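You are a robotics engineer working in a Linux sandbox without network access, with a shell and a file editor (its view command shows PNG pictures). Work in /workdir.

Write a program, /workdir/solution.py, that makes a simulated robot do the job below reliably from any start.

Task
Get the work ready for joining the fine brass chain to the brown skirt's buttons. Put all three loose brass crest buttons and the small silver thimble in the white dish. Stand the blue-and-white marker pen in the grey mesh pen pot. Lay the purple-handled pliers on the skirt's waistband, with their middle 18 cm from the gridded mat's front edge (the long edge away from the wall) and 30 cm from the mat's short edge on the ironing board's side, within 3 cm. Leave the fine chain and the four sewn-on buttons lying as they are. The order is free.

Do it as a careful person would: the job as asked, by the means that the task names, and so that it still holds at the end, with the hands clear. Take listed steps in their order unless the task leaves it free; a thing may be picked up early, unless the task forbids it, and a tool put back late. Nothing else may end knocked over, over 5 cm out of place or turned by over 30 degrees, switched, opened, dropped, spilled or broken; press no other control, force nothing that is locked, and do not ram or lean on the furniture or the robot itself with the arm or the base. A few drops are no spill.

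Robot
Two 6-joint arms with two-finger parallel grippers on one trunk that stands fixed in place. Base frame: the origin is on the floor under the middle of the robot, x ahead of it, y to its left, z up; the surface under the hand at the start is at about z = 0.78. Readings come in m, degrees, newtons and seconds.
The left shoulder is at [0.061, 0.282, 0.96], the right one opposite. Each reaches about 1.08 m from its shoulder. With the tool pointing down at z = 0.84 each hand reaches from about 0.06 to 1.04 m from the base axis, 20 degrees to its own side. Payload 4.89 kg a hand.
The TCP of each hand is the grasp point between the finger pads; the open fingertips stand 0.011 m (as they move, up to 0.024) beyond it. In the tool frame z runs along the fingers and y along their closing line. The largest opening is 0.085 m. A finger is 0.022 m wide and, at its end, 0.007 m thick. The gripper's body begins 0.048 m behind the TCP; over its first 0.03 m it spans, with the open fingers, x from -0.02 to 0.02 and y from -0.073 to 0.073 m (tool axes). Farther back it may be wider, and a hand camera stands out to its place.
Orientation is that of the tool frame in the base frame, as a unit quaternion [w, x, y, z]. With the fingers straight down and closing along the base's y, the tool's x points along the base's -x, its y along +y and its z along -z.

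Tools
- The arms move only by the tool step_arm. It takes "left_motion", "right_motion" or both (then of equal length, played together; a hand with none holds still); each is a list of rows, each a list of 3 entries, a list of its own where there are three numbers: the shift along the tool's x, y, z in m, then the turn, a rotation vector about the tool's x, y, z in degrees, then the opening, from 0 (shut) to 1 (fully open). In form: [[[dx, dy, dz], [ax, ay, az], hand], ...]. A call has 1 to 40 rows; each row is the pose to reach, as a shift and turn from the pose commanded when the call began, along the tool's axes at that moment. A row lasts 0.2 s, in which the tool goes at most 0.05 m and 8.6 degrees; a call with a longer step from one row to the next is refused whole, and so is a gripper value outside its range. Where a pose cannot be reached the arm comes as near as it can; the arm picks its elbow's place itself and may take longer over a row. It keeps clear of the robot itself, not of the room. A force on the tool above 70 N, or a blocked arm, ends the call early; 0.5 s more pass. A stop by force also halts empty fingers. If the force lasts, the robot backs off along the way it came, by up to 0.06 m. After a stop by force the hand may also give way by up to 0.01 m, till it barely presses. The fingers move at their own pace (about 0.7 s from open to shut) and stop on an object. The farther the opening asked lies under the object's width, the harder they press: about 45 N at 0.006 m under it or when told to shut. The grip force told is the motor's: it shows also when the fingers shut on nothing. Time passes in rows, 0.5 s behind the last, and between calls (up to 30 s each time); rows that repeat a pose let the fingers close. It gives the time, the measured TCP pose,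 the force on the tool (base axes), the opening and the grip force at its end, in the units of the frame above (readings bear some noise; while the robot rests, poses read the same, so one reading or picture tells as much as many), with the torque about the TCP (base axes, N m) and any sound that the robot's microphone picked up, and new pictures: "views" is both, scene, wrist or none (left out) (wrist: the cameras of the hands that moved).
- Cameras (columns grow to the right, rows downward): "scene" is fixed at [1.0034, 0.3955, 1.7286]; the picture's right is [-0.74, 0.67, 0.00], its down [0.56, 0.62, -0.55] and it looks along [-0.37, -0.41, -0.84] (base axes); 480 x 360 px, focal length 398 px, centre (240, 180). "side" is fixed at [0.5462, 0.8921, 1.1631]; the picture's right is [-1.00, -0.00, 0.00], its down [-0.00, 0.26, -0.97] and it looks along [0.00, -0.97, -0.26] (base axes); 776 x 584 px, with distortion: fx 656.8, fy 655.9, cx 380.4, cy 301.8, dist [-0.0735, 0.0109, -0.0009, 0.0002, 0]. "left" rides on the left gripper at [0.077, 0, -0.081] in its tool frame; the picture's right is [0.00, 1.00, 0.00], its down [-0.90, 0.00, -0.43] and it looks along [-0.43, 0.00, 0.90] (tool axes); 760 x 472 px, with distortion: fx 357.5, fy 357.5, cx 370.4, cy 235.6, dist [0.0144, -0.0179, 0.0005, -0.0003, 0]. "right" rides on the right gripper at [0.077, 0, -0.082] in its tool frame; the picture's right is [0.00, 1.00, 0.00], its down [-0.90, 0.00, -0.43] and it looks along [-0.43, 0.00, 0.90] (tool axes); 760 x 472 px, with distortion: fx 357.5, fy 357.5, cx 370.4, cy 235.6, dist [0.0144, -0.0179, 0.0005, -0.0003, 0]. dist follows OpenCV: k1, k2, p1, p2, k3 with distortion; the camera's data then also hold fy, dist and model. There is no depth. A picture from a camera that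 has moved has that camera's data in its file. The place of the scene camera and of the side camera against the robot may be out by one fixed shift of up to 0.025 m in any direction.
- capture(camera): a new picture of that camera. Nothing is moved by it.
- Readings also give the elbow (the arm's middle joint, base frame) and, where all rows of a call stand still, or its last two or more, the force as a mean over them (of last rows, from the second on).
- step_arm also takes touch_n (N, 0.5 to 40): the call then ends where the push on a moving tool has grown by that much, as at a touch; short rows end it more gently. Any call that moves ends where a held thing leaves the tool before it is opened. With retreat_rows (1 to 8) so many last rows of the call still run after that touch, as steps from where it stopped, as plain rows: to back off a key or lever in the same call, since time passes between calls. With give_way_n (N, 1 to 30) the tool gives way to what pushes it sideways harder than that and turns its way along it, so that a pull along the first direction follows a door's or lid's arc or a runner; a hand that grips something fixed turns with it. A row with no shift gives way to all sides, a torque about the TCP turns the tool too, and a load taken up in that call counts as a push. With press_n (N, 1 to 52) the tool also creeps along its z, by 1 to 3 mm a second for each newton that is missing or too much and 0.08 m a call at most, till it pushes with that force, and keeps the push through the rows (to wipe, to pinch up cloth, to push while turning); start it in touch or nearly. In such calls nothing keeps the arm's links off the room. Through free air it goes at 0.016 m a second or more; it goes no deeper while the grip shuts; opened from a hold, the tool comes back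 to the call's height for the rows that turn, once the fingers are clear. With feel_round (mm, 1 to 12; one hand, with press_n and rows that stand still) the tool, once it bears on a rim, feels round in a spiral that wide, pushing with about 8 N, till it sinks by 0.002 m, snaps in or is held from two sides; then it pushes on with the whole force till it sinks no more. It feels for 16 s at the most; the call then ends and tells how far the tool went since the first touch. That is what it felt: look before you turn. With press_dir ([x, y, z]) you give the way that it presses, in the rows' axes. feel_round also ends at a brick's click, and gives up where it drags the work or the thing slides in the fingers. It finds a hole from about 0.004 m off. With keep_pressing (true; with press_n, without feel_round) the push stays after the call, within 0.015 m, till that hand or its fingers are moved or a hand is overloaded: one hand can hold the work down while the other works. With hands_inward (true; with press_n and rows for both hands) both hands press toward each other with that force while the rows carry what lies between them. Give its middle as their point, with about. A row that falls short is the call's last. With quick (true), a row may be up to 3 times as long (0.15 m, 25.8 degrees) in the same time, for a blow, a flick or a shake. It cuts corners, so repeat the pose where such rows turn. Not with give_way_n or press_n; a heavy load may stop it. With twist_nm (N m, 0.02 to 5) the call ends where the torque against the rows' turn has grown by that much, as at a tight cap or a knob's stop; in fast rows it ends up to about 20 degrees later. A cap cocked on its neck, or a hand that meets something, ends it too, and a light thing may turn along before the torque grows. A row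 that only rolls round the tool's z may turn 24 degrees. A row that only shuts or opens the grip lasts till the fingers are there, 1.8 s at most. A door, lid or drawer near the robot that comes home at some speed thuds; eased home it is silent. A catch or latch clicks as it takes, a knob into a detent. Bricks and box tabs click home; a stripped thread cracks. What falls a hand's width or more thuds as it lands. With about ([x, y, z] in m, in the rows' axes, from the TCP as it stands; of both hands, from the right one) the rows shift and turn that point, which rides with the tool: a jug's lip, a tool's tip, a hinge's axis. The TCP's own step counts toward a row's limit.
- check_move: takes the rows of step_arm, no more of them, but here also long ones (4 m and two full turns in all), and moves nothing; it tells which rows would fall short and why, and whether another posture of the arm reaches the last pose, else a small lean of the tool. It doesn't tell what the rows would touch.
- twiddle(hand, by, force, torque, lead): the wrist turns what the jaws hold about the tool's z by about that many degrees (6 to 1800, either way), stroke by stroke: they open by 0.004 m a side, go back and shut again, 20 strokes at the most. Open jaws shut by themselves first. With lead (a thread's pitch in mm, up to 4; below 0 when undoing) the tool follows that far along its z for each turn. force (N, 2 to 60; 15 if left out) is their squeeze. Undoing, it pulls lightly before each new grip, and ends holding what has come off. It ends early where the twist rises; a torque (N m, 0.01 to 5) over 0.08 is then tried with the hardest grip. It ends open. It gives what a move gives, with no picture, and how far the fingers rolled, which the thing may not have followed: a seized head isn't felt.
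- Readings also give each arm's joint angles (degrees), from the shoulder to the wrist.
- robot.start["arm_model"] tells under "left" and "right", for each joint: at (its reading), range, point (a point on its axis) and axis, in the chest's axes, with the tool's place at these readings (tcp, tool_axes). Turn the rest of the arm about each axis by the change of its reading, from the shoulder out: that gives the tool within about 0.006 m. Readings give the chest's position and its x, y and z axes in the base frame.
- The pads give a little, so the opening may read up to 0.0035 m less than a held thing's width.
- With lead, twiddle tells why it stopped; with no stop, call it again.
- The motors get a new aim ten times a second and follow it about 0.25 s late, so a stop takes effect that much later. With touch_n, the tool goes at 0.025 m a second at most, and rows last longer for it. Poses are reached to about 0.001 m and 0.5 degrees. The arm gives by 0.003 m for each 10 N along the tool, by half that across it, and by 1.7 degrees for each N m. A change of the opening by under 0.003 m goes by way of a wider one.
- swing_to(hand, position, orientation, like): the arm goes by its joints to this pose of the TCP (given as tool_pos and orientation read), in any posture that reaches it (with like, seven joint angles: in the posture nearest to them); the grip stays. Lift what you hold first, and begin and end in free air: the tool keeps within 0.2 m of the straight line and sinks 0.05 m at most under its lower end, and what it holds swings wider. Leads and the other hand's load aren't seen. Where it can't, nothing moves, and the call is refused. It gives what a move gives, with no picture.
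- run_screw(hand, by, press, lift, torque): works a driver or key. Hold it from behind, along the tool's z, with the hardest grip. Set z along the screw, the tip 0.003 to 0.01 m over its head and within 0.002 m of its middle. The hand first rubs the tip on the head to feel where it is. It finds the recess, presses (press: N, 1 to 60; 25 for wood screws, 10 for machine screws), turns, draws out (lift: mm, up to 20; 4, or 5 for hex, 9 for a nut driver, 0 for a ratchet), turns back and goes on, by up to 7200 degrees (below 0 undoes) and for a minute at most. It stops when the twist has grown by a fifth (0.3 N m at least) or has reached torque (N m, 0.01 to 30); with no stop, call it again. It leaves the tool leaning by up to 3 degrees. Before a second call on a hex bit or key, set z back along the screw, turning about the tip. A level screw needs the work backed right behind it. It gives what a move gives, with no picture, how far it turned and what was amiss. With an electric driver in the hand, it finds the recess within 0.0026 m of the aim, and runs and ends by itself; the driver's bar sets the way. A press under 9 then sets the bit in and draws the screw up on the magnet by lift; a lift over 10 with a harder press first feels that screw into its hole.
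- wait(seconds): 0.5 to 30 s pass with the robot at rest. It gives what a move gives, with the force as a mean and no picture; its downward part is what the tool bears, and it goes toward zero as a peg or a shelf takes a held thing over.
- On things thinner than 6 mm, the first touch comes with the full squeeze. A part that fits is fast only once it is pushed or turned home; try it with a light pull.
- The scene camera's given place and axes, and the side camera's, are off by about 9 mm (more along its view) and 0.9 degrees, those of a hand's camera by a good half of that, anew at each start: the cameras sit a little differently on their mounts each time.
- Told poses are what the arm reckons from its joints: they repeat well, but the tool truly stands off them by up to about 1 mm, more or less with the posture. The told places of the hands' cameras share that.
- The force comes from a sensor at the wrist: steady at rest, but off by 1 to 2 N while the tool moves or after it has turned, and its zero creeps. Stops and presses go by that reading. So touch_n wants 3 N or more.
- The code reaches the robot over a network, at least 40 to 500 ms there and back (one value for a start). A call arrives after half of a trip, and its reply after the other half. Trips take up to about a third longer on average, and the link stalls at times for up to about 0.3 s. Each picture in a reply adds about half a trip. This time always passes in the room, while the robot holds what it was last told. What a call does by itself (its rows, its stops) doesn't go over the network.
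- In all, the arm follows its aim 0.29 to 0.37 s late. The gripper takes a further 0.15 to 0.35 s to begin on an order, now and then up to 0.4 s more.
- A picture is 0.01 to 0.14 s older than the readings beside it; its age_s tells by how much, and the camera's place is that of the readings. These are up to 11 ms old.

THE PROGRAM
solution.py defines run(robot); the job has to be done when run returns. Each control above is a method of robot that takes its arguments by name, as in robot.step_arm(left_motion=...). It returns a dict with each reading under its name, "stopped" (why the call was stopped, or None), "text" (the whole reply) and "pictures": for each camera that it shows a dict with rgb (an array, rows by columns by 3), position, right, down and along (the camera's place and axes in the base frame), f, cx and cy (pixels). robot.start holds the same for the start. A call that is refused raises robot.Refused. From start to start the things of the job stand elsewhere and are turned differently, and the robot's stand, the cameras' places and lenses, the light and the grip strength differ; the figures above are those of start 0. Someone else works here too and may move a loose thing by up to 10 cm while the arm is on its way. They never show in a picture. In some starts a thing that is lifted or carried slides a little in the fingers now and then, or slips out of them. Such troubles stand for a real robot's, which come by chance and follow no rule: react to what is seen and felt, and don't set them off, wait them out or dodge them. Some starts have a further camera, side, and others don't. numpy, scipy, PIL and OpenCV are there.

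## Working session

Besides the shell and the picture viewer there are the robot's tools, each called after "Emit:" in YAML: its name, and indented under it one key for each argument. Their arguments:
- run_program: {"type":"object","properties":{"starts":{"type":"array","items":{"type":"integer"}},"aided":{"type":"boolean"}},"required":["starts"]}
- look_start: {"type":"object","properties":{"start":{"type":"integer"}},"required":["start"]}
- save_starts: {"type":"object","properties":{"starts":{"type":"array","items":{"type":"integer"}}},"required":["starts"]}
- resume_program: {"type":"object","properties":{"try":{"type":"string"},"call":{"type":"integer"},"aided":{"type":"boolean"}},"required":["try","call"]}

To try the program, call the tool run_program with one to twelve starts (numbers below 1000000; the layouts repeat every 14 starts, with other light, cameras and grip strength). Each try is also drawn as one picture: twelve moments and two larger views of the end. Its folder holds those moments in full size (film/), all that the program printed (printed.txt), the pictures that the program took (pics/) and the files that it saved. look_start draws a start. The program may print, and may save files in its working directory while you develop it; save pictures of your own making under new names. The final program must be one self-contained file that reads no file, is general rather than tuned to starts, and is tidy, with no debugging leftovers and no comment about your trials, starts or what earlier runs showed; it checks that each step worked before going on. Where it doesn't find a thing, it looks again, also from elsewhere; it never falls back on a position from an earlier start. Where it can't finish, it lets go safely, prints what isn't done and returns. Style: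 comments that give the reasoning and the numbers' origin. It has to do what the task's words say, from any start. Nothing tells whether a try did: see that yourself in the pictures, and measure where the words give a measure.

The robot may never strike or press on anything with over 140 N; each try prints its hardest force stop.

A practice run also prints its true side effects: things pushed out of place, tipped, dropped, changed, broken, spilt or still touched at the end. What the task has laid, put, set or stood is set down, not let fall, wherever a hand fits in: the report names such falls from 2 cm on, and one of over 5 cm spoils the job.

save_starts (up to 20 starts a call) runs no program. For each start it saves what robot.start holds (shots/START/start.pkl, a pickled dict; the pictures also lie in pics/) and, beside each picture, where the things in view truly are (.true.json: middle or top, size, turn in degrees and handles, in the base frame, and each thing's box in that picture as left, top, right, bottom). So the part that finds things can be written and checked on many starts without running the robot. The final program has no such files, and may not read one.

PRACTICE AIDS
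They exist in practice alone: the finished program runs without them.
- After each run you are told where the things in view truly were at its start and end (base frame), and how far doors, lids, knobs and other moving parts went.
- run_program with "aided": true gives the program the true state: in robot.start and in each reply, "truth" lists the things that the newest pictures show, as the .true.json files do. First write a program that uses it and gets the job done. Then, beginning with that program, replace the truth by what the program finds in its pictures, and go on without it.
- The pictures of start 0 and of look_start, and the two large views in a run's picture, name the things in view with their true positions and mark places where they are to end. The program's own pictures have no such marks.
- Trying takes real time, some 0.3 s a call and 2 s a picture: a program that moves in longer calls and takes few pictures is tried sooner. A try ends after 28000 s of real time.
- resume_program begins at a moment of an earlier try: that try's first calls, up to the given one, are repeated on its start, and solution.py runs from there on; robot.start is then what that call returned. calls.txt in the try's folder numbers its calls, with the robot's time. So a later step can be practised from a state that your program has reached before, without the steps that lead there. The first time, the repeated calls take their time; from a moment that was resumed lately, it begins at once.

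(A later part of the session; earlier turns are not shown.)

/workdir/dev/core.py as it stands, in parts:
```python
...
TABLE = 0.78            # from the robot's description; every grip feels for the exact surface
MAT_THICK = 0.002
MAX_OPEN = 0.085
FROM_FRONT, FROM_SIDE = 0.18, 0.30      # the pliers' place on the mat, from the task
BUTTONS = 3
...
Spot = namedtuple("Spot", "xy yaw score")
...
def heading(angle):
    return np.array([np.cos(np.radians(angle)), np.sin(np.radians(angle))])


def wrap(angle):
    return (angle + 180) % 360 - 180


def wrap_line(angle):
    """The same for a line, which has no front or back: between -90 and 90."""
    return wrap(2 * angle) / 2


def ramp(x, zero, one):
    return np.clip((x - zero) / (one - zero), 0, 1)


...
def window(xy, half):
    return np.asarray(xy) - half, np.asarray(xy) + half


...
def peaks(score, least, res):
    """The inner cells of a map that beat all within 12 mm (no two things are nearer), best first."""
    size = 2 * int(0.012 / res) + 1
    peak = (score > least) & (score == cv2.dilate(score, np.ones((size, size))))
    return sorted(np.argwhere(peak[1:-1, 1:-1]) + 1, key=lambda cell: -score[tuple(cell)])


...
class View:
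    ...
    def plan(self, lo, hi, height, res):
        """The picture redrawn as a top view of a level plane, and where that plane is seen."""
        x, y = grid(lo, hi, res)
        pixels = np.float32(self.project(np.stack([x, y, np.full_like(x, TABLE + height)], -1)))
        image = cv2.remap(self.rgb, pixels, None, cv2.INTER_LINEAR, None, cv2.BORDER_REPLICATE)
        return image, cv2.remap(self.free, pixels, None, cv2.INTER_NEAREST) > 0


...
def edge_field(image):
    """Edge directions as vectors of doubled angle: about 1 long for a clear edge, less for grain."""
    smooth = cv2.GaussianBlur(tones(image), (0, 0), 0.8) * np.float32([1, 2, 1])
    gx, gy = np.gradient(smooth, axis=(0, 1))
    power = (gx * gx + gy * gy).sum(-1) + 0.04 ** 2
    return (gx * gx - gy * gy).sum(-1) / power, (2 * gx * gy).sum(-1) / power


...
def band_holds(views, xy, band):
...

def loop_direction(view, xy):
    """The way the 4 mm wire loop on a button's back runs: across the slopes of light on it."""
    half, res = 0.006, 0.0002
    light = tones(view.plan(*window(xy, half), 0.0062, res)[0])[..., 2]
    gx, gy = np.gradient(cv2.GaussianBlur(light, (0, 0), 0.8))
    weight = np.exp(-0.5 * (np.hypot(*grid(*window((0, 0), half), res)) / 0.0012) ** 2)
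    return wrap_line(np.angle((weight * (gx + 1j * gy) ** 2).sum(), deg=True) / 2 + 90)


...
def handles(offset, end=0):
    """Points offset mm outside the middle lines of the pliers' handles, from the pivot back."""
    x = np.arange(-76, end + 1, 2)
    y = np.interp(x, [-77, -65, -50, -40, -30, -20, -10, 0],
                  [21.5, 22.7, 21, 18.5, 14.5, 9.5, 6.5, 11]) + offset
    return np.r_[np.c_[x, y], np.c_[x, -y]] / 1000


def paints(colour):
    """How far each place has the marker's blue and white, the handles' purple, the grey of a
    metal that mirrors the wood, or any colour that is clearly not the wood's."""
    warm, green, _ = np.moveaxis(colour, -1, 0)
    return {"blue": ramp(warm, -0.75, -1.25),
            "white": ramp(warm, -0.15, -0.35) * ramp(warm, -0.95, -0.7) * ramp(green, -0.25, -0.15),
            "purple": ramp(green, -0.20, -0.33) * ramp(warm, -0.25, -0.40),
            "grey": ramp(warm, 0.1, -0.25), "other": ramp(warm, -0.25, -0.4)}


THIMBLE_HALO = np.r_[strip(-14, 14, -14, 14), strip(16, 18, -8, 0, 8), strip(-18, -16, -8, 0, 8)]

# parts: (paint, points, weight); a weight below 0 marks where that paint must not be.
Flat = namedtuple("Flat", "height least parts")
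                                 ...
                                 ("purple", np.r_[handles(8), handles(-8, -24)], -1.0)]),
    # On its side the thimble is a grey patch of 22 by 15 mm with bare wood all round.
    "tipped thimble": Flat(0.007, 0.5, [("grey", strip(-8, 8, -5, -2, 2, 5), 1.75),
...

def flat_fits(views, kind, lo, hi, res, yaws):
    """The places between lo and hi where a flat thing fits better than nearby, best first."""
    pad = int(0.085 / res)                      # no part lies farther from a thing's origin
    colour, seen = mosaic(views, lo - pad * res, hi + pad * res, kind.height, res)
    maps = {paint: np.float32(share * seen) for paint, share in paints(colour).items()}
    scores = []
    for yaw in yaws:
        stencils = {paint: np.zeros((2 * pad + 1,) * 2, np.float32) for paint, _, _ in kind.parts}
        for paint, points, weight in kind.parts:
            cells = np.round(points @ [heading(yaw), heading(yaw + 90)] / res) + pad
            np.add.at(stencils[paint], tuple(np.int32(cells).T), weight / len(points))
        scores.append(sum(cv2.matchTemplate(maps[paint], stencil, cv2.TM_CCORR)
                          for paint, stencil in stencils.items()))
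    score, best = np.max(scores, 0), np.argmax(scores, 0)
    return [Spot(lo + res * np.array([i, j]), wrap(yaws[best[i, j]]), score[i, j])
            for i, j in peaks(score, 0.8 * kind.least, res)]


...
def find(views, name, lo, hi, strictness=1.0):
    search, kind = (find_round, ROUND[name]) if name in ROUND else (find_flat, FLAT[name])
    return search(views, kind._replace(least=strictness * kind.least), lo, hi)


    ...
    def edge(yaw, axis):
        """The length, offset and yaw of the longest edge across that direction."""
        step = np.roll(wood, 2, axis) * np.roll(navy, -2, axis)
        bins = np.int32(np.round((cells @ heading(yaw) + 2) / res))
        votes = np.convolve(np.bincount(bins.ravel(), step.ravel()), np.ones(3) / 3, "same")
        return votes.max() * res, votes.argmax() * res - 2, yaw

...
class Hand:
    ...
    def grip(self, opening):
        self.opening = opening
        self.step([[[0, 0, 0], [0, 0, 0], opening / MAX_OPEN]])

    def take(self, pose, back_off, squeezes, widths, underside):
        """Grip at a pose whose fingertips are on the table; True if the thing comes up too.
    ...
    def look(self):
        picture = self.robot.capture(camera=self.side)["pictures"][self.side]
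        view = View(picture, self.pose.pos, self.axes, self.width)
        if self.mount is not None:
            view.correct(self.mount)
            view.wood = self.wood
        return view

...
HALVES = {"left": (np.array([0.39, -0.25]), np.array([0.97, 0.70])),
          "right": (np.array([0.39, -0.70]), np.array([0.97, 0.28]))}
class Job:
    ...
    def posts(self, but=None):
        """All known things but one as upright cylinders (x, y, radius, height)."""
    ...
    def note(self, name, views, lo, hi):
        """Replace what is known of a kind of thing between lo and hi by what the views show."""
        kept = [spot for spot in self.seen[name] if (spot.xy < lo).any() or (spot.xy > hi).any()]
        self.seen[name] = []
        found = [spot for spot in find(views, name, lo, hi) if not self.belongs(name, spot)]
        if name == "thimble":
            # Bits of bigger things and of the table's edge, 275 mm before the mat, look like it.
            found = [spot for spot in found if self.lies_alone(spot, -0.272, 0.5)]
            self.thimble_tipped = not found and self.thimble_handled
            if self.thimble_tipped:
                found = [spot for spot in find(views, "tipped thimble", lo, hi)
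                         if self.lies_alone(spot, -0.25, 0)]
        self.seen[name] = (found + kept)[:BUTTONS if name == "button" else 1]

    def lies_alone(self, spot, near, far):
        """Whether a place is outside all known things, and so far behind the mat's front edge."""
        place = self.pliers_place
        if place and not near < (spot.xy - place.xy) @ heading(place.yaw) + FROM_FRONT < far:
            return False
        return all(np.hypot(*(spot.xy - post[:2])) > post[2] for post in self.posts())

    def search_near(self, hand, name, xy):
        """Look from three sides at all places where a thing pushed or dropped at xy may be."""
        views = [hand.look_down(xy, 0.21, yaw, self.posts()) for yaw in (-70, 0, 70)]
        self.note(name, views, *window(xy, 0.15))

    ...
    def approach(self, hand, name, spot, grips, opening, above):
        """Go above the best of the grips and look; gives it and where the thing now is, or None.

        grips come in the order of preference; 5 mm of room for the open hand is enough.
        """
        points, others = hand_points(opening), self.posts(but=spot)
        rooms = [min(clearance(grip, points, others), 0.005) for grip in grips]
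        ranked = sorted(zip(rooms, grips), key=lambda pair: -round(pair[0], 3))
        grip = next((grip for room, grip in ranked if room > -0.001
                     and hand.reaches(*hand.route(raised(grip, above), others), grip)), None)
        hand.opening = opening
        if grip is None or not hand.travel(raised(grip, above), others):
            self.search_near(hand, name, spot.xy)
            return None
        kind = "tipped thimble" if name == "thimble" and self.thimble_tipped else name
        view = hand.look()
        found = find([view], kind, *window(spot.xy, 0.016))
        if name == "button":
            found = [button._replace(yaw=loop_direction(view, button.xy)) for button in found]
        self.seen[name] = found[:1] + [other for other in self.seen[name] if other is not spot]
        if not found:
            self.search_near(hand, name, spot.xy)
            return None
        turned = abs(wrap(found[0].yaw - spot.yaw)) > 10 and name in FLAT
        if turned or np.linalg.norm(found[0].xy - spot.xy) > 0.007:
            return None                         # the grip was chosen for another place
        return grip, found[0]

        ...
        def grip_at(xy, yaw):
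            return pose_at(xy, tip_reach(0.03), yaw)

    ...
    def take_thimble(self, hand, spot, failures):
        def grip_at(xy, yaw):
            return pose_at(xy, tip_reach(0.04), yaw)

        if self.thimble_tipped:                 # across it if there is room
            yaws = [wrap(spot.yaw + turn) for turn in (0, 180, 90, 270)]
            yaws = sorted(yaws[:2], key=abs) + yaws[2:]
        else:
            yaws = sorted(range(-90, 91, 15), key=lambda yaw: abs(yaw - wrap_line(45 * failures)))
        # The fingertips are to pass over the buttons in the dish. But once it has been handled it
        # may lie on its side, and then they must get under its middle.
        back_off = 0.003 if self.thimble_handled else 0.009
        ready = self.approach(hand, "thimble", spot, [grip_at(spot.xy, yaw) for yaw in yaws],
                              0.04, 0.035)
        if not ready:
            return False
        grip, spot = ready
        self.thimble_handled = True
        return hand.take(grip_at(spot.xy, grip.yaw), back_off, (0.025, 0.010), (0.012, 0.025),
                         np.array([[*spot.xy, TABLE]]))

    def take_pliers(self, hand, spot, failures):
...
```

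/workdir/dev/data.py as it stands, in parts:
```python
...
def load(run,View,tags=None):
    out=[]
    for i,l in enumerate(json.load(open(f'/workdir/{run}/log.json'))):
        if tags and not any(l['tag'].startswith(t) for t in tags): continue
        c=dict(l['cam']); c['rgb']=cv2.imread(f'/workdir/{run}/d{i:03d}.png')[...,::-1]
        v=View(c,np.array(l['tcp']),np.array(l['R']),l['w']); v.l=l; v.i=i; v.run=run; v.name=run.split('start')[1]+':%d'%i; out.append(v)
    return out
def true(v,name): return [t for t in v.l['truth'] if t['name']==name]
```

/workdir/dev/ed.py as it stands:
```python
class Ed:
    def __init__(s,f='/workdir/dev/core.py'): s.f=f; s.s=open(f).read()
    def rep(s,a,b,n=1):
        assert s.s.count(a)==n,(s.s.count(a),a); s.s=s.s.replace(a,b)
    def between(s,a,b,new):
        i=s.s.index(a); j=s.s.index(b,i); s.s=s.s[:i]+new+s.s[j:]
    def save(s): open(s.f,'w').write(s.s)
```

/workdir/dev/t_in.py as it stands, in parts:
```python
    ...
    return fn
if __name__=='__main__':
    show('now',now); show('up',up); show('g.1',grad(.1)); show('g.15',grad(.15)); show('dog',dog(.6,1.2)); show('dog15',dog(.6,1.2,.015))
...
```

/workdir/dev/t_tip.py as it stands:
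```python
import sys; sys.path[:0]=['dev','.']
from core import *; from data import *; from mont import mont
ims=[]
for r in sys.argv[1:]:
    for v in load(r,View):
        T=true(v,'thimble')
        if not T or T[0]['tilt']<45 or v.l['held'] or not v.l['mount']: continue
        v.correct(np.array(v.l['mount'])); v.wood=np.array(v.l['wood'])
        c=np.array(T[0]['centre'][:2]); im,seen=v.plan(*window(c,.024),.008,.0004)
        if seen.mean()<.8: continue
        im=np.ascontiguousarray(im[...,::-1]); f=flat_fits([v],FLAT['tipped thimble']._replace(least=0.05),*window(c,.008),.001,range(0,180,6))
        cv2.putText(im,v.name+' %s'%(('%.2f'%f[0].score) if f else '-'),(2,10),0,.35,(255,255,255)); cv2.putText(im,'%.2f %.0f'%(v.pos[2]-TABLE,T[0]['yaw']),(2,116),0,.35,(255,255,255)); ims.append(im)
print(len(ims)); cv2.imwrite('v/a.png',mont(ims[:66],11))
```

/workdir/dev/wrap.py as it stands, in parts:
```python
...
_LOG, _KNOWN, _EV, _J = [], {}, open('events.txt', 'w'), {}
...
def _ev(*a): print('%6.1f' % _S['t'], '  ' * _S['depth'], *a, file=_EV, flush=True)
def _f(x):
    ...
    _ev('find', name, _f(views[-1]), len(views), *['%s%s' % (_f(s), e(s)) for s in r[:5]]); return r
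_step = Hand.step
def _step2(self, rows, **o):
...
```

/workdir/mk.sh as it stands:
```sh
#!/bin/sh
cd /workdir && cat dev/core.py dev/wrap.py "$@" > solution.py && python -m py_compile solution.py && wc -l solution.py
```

View /workdir/v/a.png

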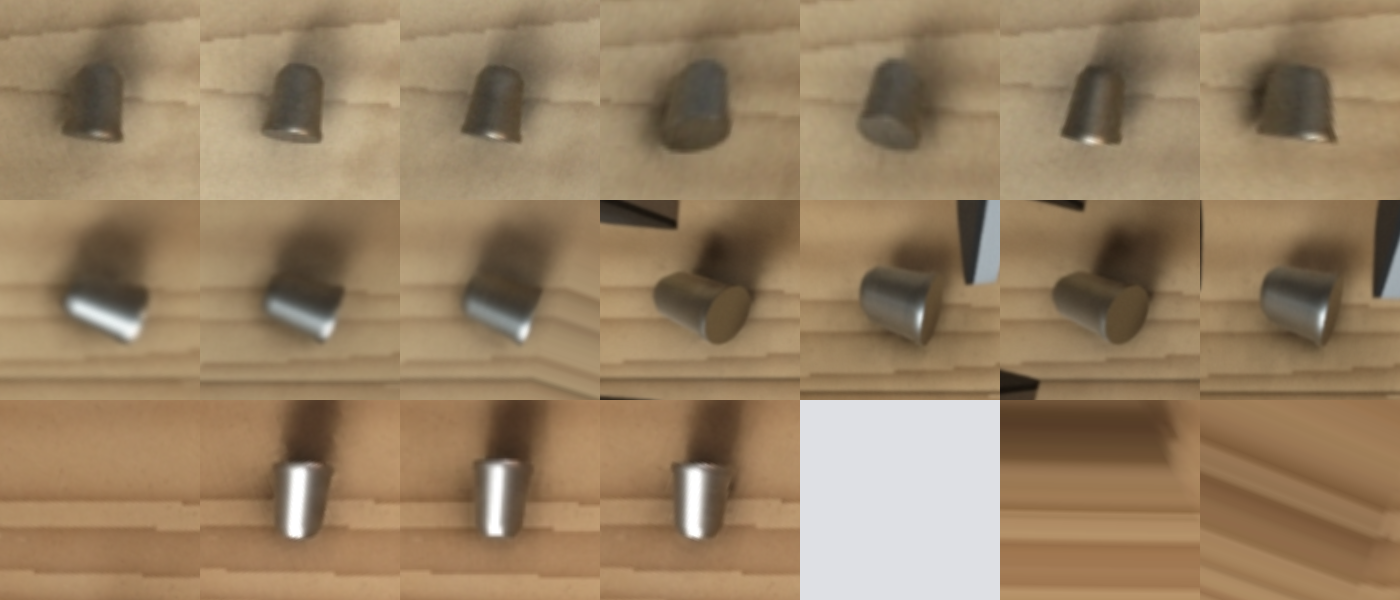

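```bash
cd /workdir; grep -l "tip.pkl" dev/*.py; grep -B30 "dump" dev/t_tip2.py dev/t_tip.py dev/t_tip1.py 2>/dev/null | cut -d- -f2- | head -50; python - <<'E'
import json
T=json.load(open('runs/026_start45/log.json'))
print([t for t in T[-5]['truth']+T[-4]['truth']+T[-3]['truth'] if t['name'] in ('thimble',)][:1])
print([t for l in T for t in l['truth'] if 'mat' in t['name']][:1])
E
```

```text
dev/t_tip2.py
dev/t_tip3.py
dev/t_tip4.py
dev/t_tip5.py
import sys; sys.path[:0]=['dev','.']
from core import *; from data import *; from mont import mont
G=[]
for r in sorted(glob.glob('runs/02[45]_start*')):
    V=load(r,View); m=next(v for v in V if v.l['mount'])
    i=0
    while i<len(V):
        t=V[i].l['tag']; n=7 if t.startswith('survey') else 3 if t.startswith(('tip_far','search_near')) else 1
        g=V[i:i+n]; i+=n
        for v in g: v.correct(np.array(m.l['mount'])); v.wood=np.float32(m.l['wood'])
        T=[t for v in g for t in true(v,'thimble')]
        if not T or g[0].l['held']: continue
        if n==1 and not t.startswith(('tip_close','approach<take_th')): continue
        c=np.array(T[-1]['centre'][:2]); key=(r,n,tuple(c.round(3)))
        if n!=7 and any(k==key for k,*_ in G): continue
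        if n==7 and (T[-1]['tilt']<45 and any(k[:2]==key[:2] for k,*_ in G)): continue
        G.append((key,n,c,T[-1]['tilt'],g))
dev/t_tip2.py:pickle.dump(G,open('/tmp/tip.pkl','wb')); print(len(G))
[{'name': 'thimble', 'centre': [0.761, 0.449, 0.788], 'size': [0.018, 0.018, 0.022], 'yaw': 86.0, 'tilt': 96, 'foot_top_z': [0.777, 0.799]}]
[]
```

```bash
cd /workdir; sed -e "s/02\[45\]/02[456]/" dev/t_tip2.py | sed -n '1,/pickle.dump/p' > dev/mk_tip.py; python dev/mk_tip.py
cat > dev/t_tip6.py <<'E'
import sys; sys.path[:0]=['dev','.']
import core,time; from core import *; from data import *
G=pickle.load(open('/tmp/tip.pkl','rb'))
def outline(beyond):
    P=[]
    for x in np.arange(-10,7.1,1):
        r=np.interp(x,[-11,7],[8.6,6.4]); P+=[(x,r,83,1),(x,-r,-83,1)]
    for y in np.arange(-7,7.1,1): P.append((-11,y,0,.8))
    for a in np.arange(-70,71,10): P.append((7+4*np.cos(np.radians(a)),6.2*np.sin(np.radians(a)),a*.8,1))
    P=np.array(P); P[:,3]/=P[:,3].sum()
    N=[(x,s*np.interp(x,[-22,22],[9.5,5.5]),90,0) for x in (-20,-18,-16,15,17,19) for s in (1,-1)]+[(-11,y,0,0) for y in (-18,-16,-14,14,16,18)]+[(11,y,0,0) for y in (-15,-13,-11,11,13,15)]
    N=np.array(N,float); N[:,3]=-beyond/len(N)
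    return np.r_[P,N]
def find_tipped(views,lo,hi,O,least=.15,res=.001):
    pad=int(.022/res); tot=cnt=0
    for v in views:
        im,free=v.plan(lo-pad*res,hi+pad*res,.0075,res)
        tot=tot+np.dstack(edge_field(im))*free[...,None]; cnt=cnt+free[...,None]*1.
    field=np.float32(tot/np.maximum(cnt,min(len(views),2))); yaws=np.arange(0,360,10); S=[]
    for yaw in yaws:
        st=np.zeros((2*pad+1,2*pad+1,2),np.float32)
        cells=np.int32(np.round(O[:,:2]/1000@[heading(yaw),heading(yaw+90)]/res)+pad)
        np.add.at(st,tuple(cells.T),(heading(2*(O[:,2]+yaw))*O[:,3]).T)
        S.append(cv2.matchTemplate(field,st,cv2.TM_CCORR))
    sc,b=np.max(S,0),np.argmax(S,0)
    return [Spot(lo+res*np.array([i,j]),wrap(yaws[b[i,j]]),sc[i,j]) for i,j in peaks(sc,least,res)]
if __name__=='__main__':
  for beyond in (0,.6):
    O=outline(beyond); print('beyond',beyond)
    for key,n,c,tilt,g in G:
        if not 45<tilt<135 or n==1: continue
        lo,hi={1:window(c,.016),3:window(c,.15),7:HALVES['left']}[n]
        t0=time.time(); S=find_tipped(g,lo,hi,O)
        t=[s for s in S if np.linalg.norm(s.xy-c)<.009]; f=[s for s in S if np.linalg.norm(s.xy-c)>.02][:12]
        f2=[s for s in f if band_holds(g,s.xy,(.0075,0,.005,(-.54,.15),(-.065,.04)))]
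        T=[t for v in g for t in true(v,'thimble')][-1]
        print(g[0].name,n,'true','%.2f@%.0f/%.0f'%(t[0].score,1e3*np.linalg.norm(t[0].xy-c),wrap_line(t[0].yaw-T['yaw']-90)) if t else None,'false',*['%.2f%s'%(s.score,s.xy.round(2)) for s in f[:1]],'|',*['%.2f%s'%(s.score,s.xy.round(2)) for s in f2[:2]],'%.1fs'%(time.time()-t0))
E
python dev/t_tip6.py
```

```text
124
beyond 0
44:62 3 true 0.64@1/3 false 0.52[0.55 0.35] | 0.52[0.55 0.35] 0.45[0.56 0.33] 0.4s
44:78 3 true 0.71@1/-12 false 0.52[0.74 0.24] | 0.49[0.54 0.36] 0.46[0.51 0.38] 0.4s
45:43 3 true 0.66@1/8 false 0.52[0.74 0.29] | 0.46[0.74 0.37] 0.43[0.81 0.52] 0.4s
46:50 3 true 0.66@0/39 false 0.50[ 0.64 -0.05] | 0.47[ 0.62 -0.04] 0.43[ 0.64 -0.01] 0.4s
37:9 3 true 0.55@1/47 false 0.54[0.74 0.19] | 0.48[0.47 0.3 ] 0.47[0.57 0.33] 0.4s
37:14 7 true 0.46@1/-1 false 0.65[0.92 0.55] | 0.47[0.6  0.03] 2.0s
37:21 3 true 0.63@1/-1 false 0.49[0.78 0.3 ] | 0.48[0.56 0.34] 0.45[0.56 0.3 ] 0.4s
37:26 3 true 0.62@1/-3 false 0.56[0.74 0.24] | 0.55[0.78 0.25] 0.47[0.57 0.34] 0.4s
38:9 3 true 0.56@1/-11 false 0.41[0.4 0.4] | 0.41[0.4 0.4] 0.41[0.51 0.44] 0.4s
38:23 3 true 0.62@1/9 false 0.54[0.86 0.4 ] | 0.46[0.81 0.32] 0.42[0.7  0.32] 0.4s
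39:10 3 true 0.63@1/67 false 0.45[0.69 0.28] | 0.45[0.69 0.28] 0.43[0.7  0.54] 0.4s
39:15 7 true 0.51@1/33 false 0.65[0.87 0.5 ] | 0.45[0.93 0.36] 2.1s
39:22 3 true 0.58@1/33 false 0.41[0.43 0.14] | 0.41[0.43 0.14] 0.39[0.47 0.41] 0.4s
39:26 3 true 0.66@1/1 false 0.57[0.69 0.14] | 0.43[0.69 0.27] 0.39[0.7  0.14] 0.4s
39:31 3 true 0.64@0/-4 false 0.53[0.78 0.25] | 0.44[0.69 0.28] 0.44[0.7 0.4] 0.4s
40:10 3 true 0.66@1/20 false 0.60[0.69 0.13] | 0.44[0.7  0.12] 0.43[0.69 0.27] 0.4s
40:15 7 true 0.44@3/-22 false 0.68[0.87 0.5 ] | 2.0s
40:22 3 true 0.58@4/-22 false 0.41[0.7  0.54] | 0.41[0.7  0.54] 0.34[0.69 0.28] 0.4s
40:27 3 true 0.68@1/-5 false 0.54[0.91 0.25] | 0.44[0.81 0.27] 0.4s
41:9 3 true 0.70@3/2 false 0.34[0.58 0.5 ] | 0.34[0.58 0.5 ] 0.34[0.52 0.51] 0.4s
41:14 7 true 0.52@2/7 false 0.67[0.92 0.64] | 2.0s
41:21 3 true 0.62@1/-3 false 0.56[0.76 0.26] | 0.45[0.74 0.37] 0.44[0.75 0.22] 0.4s
41:26 3 true 0.63@1/-12 false 0.65[0.82 0.19] | 0.4s
43:12 7 true 0.48@1/-7 false 0.63[0.92 0.64] | 2.1s
43:19 3 true 0.61@1/-7 false 0.58[0.74 0.24] | 0.47[0.74 0.37] 0.43[0.76 0.22] 0.4s
43:24 3 true 0.62@0/2 false 0.38[0.45 0.36] | 0.38[0.52 0.51] 0.37[0.44 0.31] 0.4s
37:44 3 true 0.62@1/1 false 0.52[0.51 0.34] | 0.52[0.51 0.34] 0.49[0.51 0.3 ] 0.4s
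38:33 3 true 0.74@1/27 false 0.56[0.72 0.14] | 0.48[0.69 0.32] 0.4s
38:37 7 true 0.50@0/27 false 0.62[0.87 0.55] | 0.47[ 0.85 -0.11] 2.1s
40:40 3 true 0.53@1/13 false 0.40[0.53 0.38] | 0.40[0.53 0.38] 0.34[0.47 0.41] 0.4s
40:45 3 true 0.57@7/3 false 0.38[0.53 0.38] | 0.38[0.53 0.38] 0.38[0.53 0.43] 0.4s
40:50 3 true 0.56@1/-4 false 0.58[0.69 0.19] | 0.42[0.69 0.27] 0.39[0.4  0.34] 0.4s
43:34 3 true 0.67@1/6 false 0.68[0.82 0.19] | 0.4s
43:38 3 true 0.63@0/32 false 0.68[0.82 0.19] | 0.4s
43:42 3 true 0.65@1/12 false 0.60[0.74 0.24] | 0.45[0.74 0.37] 0.44[0.76 0.22] 0.4s
44:52 3 true 0.58@3/9 false 0.48[0.52 0.38] | 0.48[0.52 0.38] 0.47[0.74 0.32] 0.4s
45:42 3 true 0.65@1/4 false 0.69[0.78 0.44] | 0.69[0.78 0.44] 0.48[0.86 0.37] 0.4s
45:46 7 true 0.46@1/-6 false 0.62[0.92 0.6 ] | 0.47[ 0.9  -0.06] 0.45[0.62 0.01] 2.1s
45:57 7 true 0.49@0/-6 false 0.63[0.92 0.64] | 0.46[0.62 0.01] 0.43[ 0.9  -0.06] 2.1s
beyond 0.6
44:62 3 true 0.61@3/23 false 0.60[0.55 0.35] | 0.60[0.55 0.35] 0.49[0.74 0.33] 0.4s
44:78 3 true 0.79@1/-12 false 0.59[0.55 0.35] | 0.59[0.55 0.35] 0.50[0.51 0.38] 0.4s
45:43 3 true 0.79@1/8 false 0.54[0.78 0.55] | 0.51[0.81 0.51] 0.49[0.74 0.38] 0.4s
46:50 3 true 0.77@0/39 false 0.64[ 0.63 -0.04] | 0.64[ 0.63 -0.04] 0.51[ 0.65 -0.02] 0.4s
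37:9 3 true 0.58@2/47 false 0.56[0.74 0.17] | 0.49[0.47 0.31] 0.4s
37:14 7 true 0.49@0/-11 false 0.61[0.92 0.55] | 0.54[0.57 0.04] 0.54[0.59 0.03] 2.1s
37:21 3 true 0.65@1/-1 false 0.56[0.78 0.5 ] | 0.55[0.56 0.34] 0.48[0.74 0.33] 0.4s
37:26 3 true 0.55@0/-3 false 0.65[0.56 0.34] | 0.65[0.56 0.34] 0.57[0.78 0.25] 0.4s
38:9 3 true 0.61@1/-11 false 0.40[0.4  0.41] | 0.40[0.4  0.41] 0.40[0.51 0.45] 0.4s
38:23 3 true 0.67@1/9 false 0.55[0.86 0.4 ] | 0.48[0.76 0.48] 0.45[0.7  0.33] 0.4s
39:10 3 true 0.73@1/67 false 0.48[0.69 0.28] | 0.48[0.69 0.28] 0.43[0.7  0.54] 0.4s
39:15 7 true 0.48@1/33 false 0.63[0.87 0.54] | 0.48[0.94 0.36] 2.1s
39:22 3 true 0.49@1/23 false 0.39[0.39 0.27] | 0.39[0.39 0.27] 0.38[0.43 0.14] 0.4s
39:26 3 true 0.71@1/1 false 0.58[0.72 0.16] | 0.48[0.69 0.28] 0.41[0.71 0.2 ] 0.4s
39:31 3 true 0.57@1/6 false 0.51[0.7  0.25] | 0.50[0.69 0.28] 0.46[0.76 0.42] 0.4s
40:10 3 true 0.69@1/20 false 0.58[0.71 0.16] | 0.47[0.69 0.27] 0.43[0.71 0.11] 0.4s
40:15 7 true 0.44@3/-22 false 0.62[0.87 0.5 ] | 2.2s
40:22 3 true 0.54@4/-12 false 0.45[0.69 0.28] | 0.45[0.69 0.28] 0.43[0.7  0.54] 0.4s
40:27 3 true 0.71@1/-5 false 0.56[0.73 0.2 ] | 0.48[0.91 0.34] 0.46[0.76 0.41] 0.4s
41:9 3 true 0.66@2/12 false 0.38[0.56 0.39] | 0.38[0.56 0.39] 0.35[0.58 0.38] 0.4s
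41:14 7 true 0.60@2/-3 false 0.66[0.92 0.64] | 0.49[ 0.9  -0.06] 1.9s
41:21 3 true 0.74@1/-3 false 0.64[0.76 0.26] | 0.48[0.74 0.37] 0.42[0.76 0.33] 0.3s
41:26 3 true 0.63@3/-22 false 0.62[0.76 0.26] | 0.58[0.58 0.02] 0.3s
43:12 7 true 0.51@1/-7 false 0.64[0.92 0.64] | 0.51[0.66 0.11] 1.9s
43:19 3 true 0.64@1/-7 false 0.61[0.76 0.26] | 0.48[0.74 0.37] 0.4s
43:24 3 true None false 0.41[0.45 0.33] | 0.41[0.45 0.33] 0.41[0.56 0.23] 0.4s
37:44 3 true 0.56@3/31 false 0.55[0.51 0.34] | 0.55[0.51 0.34] 0.54[0.51 0.31] 0.4s
38:33 3 true 0.72@1/27 false 0.52[0.74 0.15] | 0.50[0.69 0.32] 0.49[0.53 0.19] 0.4s
38:37 7 true 0.54@0/27 false 0.59[0.87 0.59] | 0.53[ 0.85 -0.11] 2.0s
40:40 3 true 0.57@2/23 false 0.33[0.38 0.29] | 0.33[0.38 0.29] 0.31[0.4  0.34] 0.4s
40:45 3 true 0.53@7/3 false 0.36[0.53 0.38] | 0.36[0.53 0.38] 0.34[0.53 0.43] 0.4s
40:50 3 true 0.62@4/-24 false 0.52[0.68 0.25] | 0.47[0.69 0.28] 0.38[0.4  0.34] 0.4s
43:34 3 true 0.73@1/6 false 0.63[0.82 0.19] | 0.4s
43:38 3 true 0.72@0/32 false 0.61[0.82 0.19] | 0.4s
43:42 3 true 0.68@1/12 false 0.58[0.76 0.2 ] | 0.49[0.74 0.37] 0.45[0.76 0.33] 0.4s
44:52 3 true None false 0.50[0.52 0.38] | 0.50[0.52 0.38] 0.48[0.51 0.35] 0.4s
45:42 3 true 0.53@1/4 false 0.64[0.78 0.45] | 0.64[0.78 0.45] 0.50[0.74 0.38] 0.4s
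45:46 7 true 0.44@1/4 false 0.62[0.92 0.6 ] | 0.55[0.62 0.01] 0.54[ 0.9  -0.06] 2.2s
45:57 7 true 0.46@0/-6 false 0.61[0.92 0.64] | 0.54[0.62 0.01] 0.51[ 0.9  -0.06] 2.1s
```

```bash
cd /workdir; cat > dev/t_tip7.py <<'E'
import sys; sys.path[:0]=['dev','.']
from t_tip6 import *
O=outline(0); last=None
for key,n,c,tilt,g in G:
    if not 45<tilt: continue
    lo,hi={1:window(c,.016),3:window(c,.15),7:HALVES['left']}[n]
    if n==7: continue
    S=find_tipped(g,lo,hi,O)
    if n==3: S=[s for s in S if np.linalg.norm(s.xy-c)<.01]; print(); print(g[0].name,'3v %.2f yaw %.0f'%(S[0].score,wrap_line(S[0].yaw)),end=' '); continue
    print('|',g[0].name,tilt,*['%.2f@%.0f yaw %.0f'%(s.score,1e3*np.linalg.norm(s.xy-c),wrap_line(s.yaw)) for s in S[:1]],[band_holds(g,s.xy,(.0075,0,.005,(-.54,.15),(-.065,.04))) for s in S[:1]],end=' ')
E
python dev/t_tip7.py
```

```text
44:62 3v 0.64 yaw 0 | 44:65 96 0.56@8 yaw 10 [np.True_] 
44:78 3v 0.71 yaw 40 | 44:81 96 0.67@14 yaw 70 [np.False_] 
45:43 3v 0.66 yaw 10 
46:50 3v 0.66 yaw 0 | 46:53 96 0.61@9 yaw -10 [np.True_] 
37:9 3v 0.55 yaw -40 | 37:12 96 0.51@8 yaw -40 [np.True_] 
37:21 3v 0.63 yaw 40 | 37:24 96 0.59@12 yaw 40 [np.True_] 
37:26 3v 0.62 yaw 60 | 37:29 96 0.61@14 yaw 50 [np.True_] 
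38:9 3v 0.56 yaw 10 | 38:12 96 0.51@4 yaw -10 [np.True_] 
38:23 3v 0.62 yaw 50 | 38:26 96 0.56@7 yaw 60 [np.True_] 
39:10 3v 0.63 yaw 50 | 39:13 96 0.60@15 yaw 60 [np.True_] 
39:22 3v 0.58 yaw 70 | 39:25 96 [] 
39:26 3v 0.66 yaw 20 
39:31 3v 0.64 yaw -10 | 39:34 96 0.49@7 yaw 10 [np.True_] 
40:10 3v 0.66 yaw 30 | 40:13 96 0.56@12 yaw 30 [np.True_] 
40:22 3v 0.58 yaw 80 | 40:25 96 0.57@13 yaw 60 [np.True_] 
40:27 3v 0.68 yaw 20 | 40:30 96 0.59@4 yaw 10 [np.True_] 
41:9 3v 0.70 yaw -10 | 41:12 96 0.53@5 yaw 10 [np.True_] 
41:21 3v 0.62 yaw 30 | 41:24 96 0.71@12 yaw 40 [np.True_] 
41:26 3v 0.63 yaw 60 | 41:29 96 0.58@3 yaw 60 [np.True_] | 43:10 180 0.48@1 yaw 0 [np.True_] 
43:19 3v 0.61 yaw 40 | 43:22 96 0.78@2 yaw 40 [np.True_] 
43:24 3v 0.62 yaw 80 | 43:27 96 0.59@14 yaw 70 [np.True_] 
37:44 3v 0.62 yaw -10 | 37:47 96 0.56@2 yaw -20 [np.True_] 
38:33 3v 0.74 yaw -10 | 38:44 96 [] 
40:40 3v 0.53 yaw 0 | 40:43 96 0.47@20 yaw -90 [np.True_] 
40:45 3v 0.57 yaw 80 | 40:48 96 0.53@2 yaw 70 [np.True_] 
40:50 3v 0.56 yaw 70 | 40:53 96 0.55@2 yaw 70 [np.True_] 
43:34 3v 0.67 yaw 0 | 43:37 96 0.62@3 yaw 0 [np.True_] 
43:38 3v 0.63 yaw 30 | 43:41 96 0.59@8 yaw 20 [np.True_] 
43:42 3v 0.65 yaw 20 | 43:45 96 0.60@1 yaw 30 [np.True_] 
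44:52 3v 0.58 yaw 60 | 44:55 96 0.60@15 yaw 50 [np.True_] 
45:42 3v 0.65 yaw 0 
```

```bash
cd /workdir; python - <<'E'
import sys; sys.path.insert(0,'dev')
from ed import Ed
e=Ed()
e.between('''    """How far each place has the marker's blue''','''    warm, green, _ = np.moveaxis(colour, -1, 0)
    return {"blue"''','''    """How far each place has the marker's blue and white, and the purple of the handles."""
''')
e.rep('''ramp(warm, -0.25, -0.40),
            "grey": ramp(warm, 0.1, -0.25), "other": ramp(warm, -0.25, -0.4)}''','''ramp(warm, -0.25, -0.40)}''')
e.between('THIMBLE_HALO = ','# parts: (paint','')
e.between('''    # On its side the thimble is a grey patch''','''}


def flat_fits''','')
e.rep('''def loop_direction(view, xy):''','''def find_tipped_thimble(views, lo, hi):
    """The same for a thimble on its side, which from above shows two flanks, a base and a dome."""
    res, pad, height = 0.001, 15, 0.0075
    # Points of that outline: x and y in mm, and the direction across the edge.
    outline = np.array([(x, side * np.interp(x, [-11, 7], [8.6, 6.4]), side * 83)
                        for x in range(-10, 8) for side in (1, -1)]
                       + [(-11, y, 0) for y in np.linspace(-7, 7, 12)]
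                       + [(*((7, 0) + (4, 6.2) * heading(a)), 0.8 * a) for a in range(-70, 71, 10)])
    plans = [view.plan(lo - pad * res, hi + pad * res, height, res) for view in views]
    field = sum(np.dstack(edge_field(image)) * seen[..., None] for image, seen in plans)
    field = np.float32(field / np.maximum(sum(seen for _, seen in plans), 2)[..., None])
    scores = []
    for yaw in range(0, 360, 10):
        stencil = np.zeros((2 * pad + 1, 2 * pad + 1, 2), np.float32)
        cells = np.int32(np.round(outline[:, :2] @ [heading(yaw), heading(yaw + 90)])) + pad
        np.add.at(stencil, tuple(cells.T), heading(2 * (outline[:, 2] + yaw)).T / len(outline))
        scores.append(cv2.matchTemplate(field, stencil, cv2.TM_CCORR))
    score, best = np.max(scores, 0), np.argmax(scores, 0)
    spots = [Spot(lo + res * np.array([i, j]), wrap_line(10.0 * best[i, j]), score[i, j])
             for i, j in peaks(score, 0.5, res)]
    return [spot for spot in spots
            if band_holds(views, spot.xy, (height, 0, 0.005, (-0.54, 0.15), (-0.065, 0.04)))]


def loop_direction(view, xy):''')
e.between('''        if name == "thimble":
            # Bits of bigger''','''    def search_near(''','''        if name == "thimble":
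            found = list(filter(self.lies_alone, found))
            self.thimble_tipped = not found and self.thimble_handled
            if self.thimble_tipped:
                found = list(filter(self.lies_alone, find_tipped_thimble(views, lo, hi)))
        self.seen[name] = (found + kept)[:BUTTONS if name == "button" else 1]

    def lies_alone(self, spot):
        """Bits of bigger things, and of the table's edge, can look much like the thimble."""
        place = self.pliers_place
        if place and (place.xy - spot.xy) @ heading(place.yaw) > FROM_FRONT + BARE_STRIP:
            return False
        return all(np.hypot(*(spot.xy - post[:2])) > post[2] for post in self.posts())

''')
e.rep('''MAT_THICK = 0.002
''','''MAT_THICK = 0.002
BARE_STRIP = 0.272      # from the table's front edge to the mat's
''')
e.rep('''        kind = "tipped thimble" if name == "thimble" and self.thimble_tipped else name
        view = hand.look()
        found = find([view], kind, *window(spot.xy, 0.016))''','''        if name == "thimble" and self.thimble_tipped:
            return grip, spot                   # from this near, its outline is too skewed to go by
        view = hand.look()
        found = find([view], name, *window(spot.xy, 0.016))''')
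e.rep('''        return hand.take(grip_at(spot.xy, grip.yaw), back_off, (0.025, 0.010), (0.012, 0.025),
                         np.array([[*spot.xy, TABLE]]))
''','''        taken = hand.take(grip_at(spot.xy, grip.yaw), back_off, (0.025, 0.010), (0.012, 0.025),
                          np.array([[*spot.xy, TABLE]]))
        if not taken:
            self.search_near(hand, "thimble", spot.xy)
        return taken
''')
e.save()
s=open('dev/wrap.py').read()
if 'find_tipped' not in s:
    s=s.replace("_step = Hand.step","""_ftt = find_tipped_thimble
def find_tipped_thimble(views, lo, hi):
    r = _ftt(views, lo, hi); _ev('find tipped', _f(views[-1]), len(views), *map(_f, r[:5]), _KNOWN.get('thimble', [{}])[0].get('centre')); return r
_step = Hand.step""")
    open('dev/wrap.py','w').write(s)
E
cat > dev/t_tip8.py <<'E'
import sys; sys.path[:0]=['dev','.']
from core import *; from data import *
G=pickle.load(open('/tmp/tip.pkl','rb'))
for key,n,c,tilt,g in G:
    if n!=3: continue
    S=find_tipped_thimble(g,*window(c,.15))
    print(g[0].name,tilt,*['%.2f@%s'%(s.score,'%.0f'%(1e3*np.linalg.norm(s.xy-c)) if np.linalg.norm(s.xy-c)<.03 else s.xy.round(2)) for s in S],end=' | ')
E
python dev/t_tip8.py; ./mk.sh dev/x_fault.py; awk '/STOP/{c++} c==1' runs/026_start37/events.txt | sed -n 1,70p | cut -c1-170
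```

```text
44:9 0 | 44:62 96 0.64@1 0.52@[0.55 0.35] | 44:66 0 0.50@[0.51 0.38] | 44:70 0 0.52@[0.55 0.35] 0.51@[0.52 0.38] | 44:74 0 0.50@1 | 44:78 96 0.72@1 | 45:9 0 0.54@[0.78 0.53] | 45:43 96 0.66@1 | 46:10 0 | 46:50 96 0.66@0 | 37:9 96 0.55@1 | 37:21 96 0.64@1 | 37:26 96 0.60@1 0.56@19 0.55@[0.78 0.25] | 38:9 96 0.56@1 | 38:23 96 0.62@1 | 39:10 96 0.66@1 0.52@16 | 39:22 96 0.58@1 | 39:26 96 0.65@1 | 39:31 96 0.64@0 | 40:10 96 0.67@1 | 40:22 96 0.58@4 0.50@10 | 40:27 96 0.67@1 | 41:9 96 0.70@3 0.56@19 | 41:21 96 0.61@1 | 41:26 96 0.62@1 | 43:19 96 0.60@1 | 43:24 96 0.63@0 0.60@14 | 37:16 0 | 37:40 0 0.53@17 0.51@[0.51 0.31] 0.51@[0.51 0.34] | 37:44 96 0.62@1 0.52@[0.51 0.34] | 37:48 0 0.58@17 | 38:16 0 | 38:33 96 0.74@1 | 40:16 0 | 40:40 96 0.53@1 | 40:45 96 0.57@7 | 40:50 96 0.55@1 | 43:17 0 0.56@[0.66 0.11] 0.54@16 | 43:34 96 0.66@1 0.52@22 | 43:38 96 0.61@0 | 43:42 96 0.65@1 | 44:16 0 | 44:40 0 0.51@3 0.51@[0.51 0.34] | 44:44 0 0.52@3 | 44:48 0 0.57@1 | 44:52 96 0.56@3 | 45:16 0 0.68@17 | 45:38 0 0.56@18 | 45:42 96 0.68@23 0.65@1 | 1245 solution.py
 339.7      STOP stopped in row 3 (left hand): the held thing left the tool; the commanded pose is now the  P(0.6998,0.2355,0.8089,65,-0)
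 342.7     -> take False w=0.0300
 342.7   -> take_button False 
 342.7  take_button l S(0.7005,0.2357,13|0.44) 1
 342.7    approach l button S(0.7005,0.2357,13|0.44) [P(0.7005,0.2357,0.8035,15,0) P(0.7005,0.2357,0.8035,10,0) P(0.7005,0.2357,0.8035,20,0) P(0.7005,0.2357,0.8035,5,0)..
 347.7      find button v29 1 S(0.7035,0.2357,0|0.39)[3.5, -1.3]
 347.7     -> approach [P(0.7005,0.2357,0.8035,15,0) S(0.7035,0.2357,74|0.39)] 
 347.7    approach l button S(0.7035,0.2357,74|0.39) [P(0.7035,0.2357,0.8035,75,0) P(0.7035,0.2357,0.8035,-105,0) P(0.7035,0.2357,0.8035,70,0) P(0.7035,0.2357,0.8035,-110
 352.6      find button v30 1 S(0.6998,0.2357,0|0.47)[-0.2, -1.3]
 352.6     -> approach [P(0.7035,0.2357,0.8035,75,0) S(0.6998,0.2357,39|0.47)] 
 352.6    TRUE spare crest button [0.7, 0.237, 0.783] -161.0 180 rel=46
 352.6    take P(0.6998,0.2357,0.8035,65,0) 0.0027 [0.014 0.006 0] [0.0003 0.024] [[0.6998 0.2357 0.782 ]]
 357.8      touch P(0.7001,0.2363,0.8035,65,0)
 369.0     -> take False w=0.0300
 369.0   -> take_button False 
 369.0  take_button l S(0.6998,0.2357,39|0.47) 2
 369.0    approach l button S(0.6998,0.2357,39|0.47) [P(0.6998,0.2357,0.8035,65,0) P(0.6998,0.2357,0.8035,-115,0) P(0.6998,0.2357,0.8035,70,0) P(0.6998,0.2357,0.8035,-110
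 371.0      find button v31 1 S(0.6999,0.2366,0|0.47)[-0.1, -0.4]
 371.0     -> approach [P(0.6998,0.2357,0.8035,65,0) S(0.6999,0.2366,29|0.47)] 
 371.0    TRUE spare crest button [0.7, 0.237, 0.783] -155.0 180 rel=36
 371.0    take P(0.6999,0.2366,0.8035,61,0) 0.0027 [0.014 0.006 0] [0.0003 0.024] [[0.6999 0.2366 0.782 ]]
 375.9      touch P(0.6996,0.2367,0.8033,61,0)
 387.1     -> take False w=0.0300
 387.1   -> take_button False 
 387.1  take_button l S(0.6999,0.2366,29|0.47) 3
 387.1    approach l button S(0.6999,0.2366,29|0.47) [P(0.6999,0.2366,0.8035,0,0) P(0.6999,0.2366,0.8035,5,0) P(0.6999,0.2366,0.8035,-5,0) P(0.6999,0.2366,0.8035,10,0)..]
 392.6      find button v32 1 S(0.7008,0.2379,0|0.35)[0.8, 0.9]
 392.6     -> approach [P(0.6999,0.2366,0.8035,0,0) S(0.7008,0.2379,7|0.35)] 
 392.6    approach l button S(0.7008,0.2379,7|0.35) [P(0.7008,0.2379,0.8035,-20,0) P(0.7008,0.2379,0.8035,-25,0) P(0.7008,0.2379,0.8035,-15,0) P(0.7008,0.2379,0.8035,-30,
 395.8      find button v33 1 S(0.7017,0.2379,0|0.34)[1.7, 0.9]
 395.8     -> approach [P(0.7008,0.2379,0.8035,-20,0) S(0.7017,0.2379,-80|0.34)] 
 395.8    TRUE spare crest button [0.7, 0.237, 0.783] -145.0 180 rel=-65
 395.8    take P(0.7017,0.2379,0.8035,-30,0) 0.0027 [0.014 0.006 0] [0.0003 0.024] [[0.7017 0.2379 0.782 ]]
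 401.1      touch P(0.7017,0.2372,0.8035,-30,-0)
 409.6     -> take True w=0.0034
 409.6   -> take_button True 
 409.6  put_in_dish l button
 416.6    confirm dish v34
 416.6      find dish v34 1 S(0.5078,0.3213,0|0.93)[-0.2, 0.3]
 416.6     -> confirm S(0.5078,0.3213,0|0.93) 
 416.6    set_down P(0.5233,0.3213,0.8105,-30,0) 0.012
```

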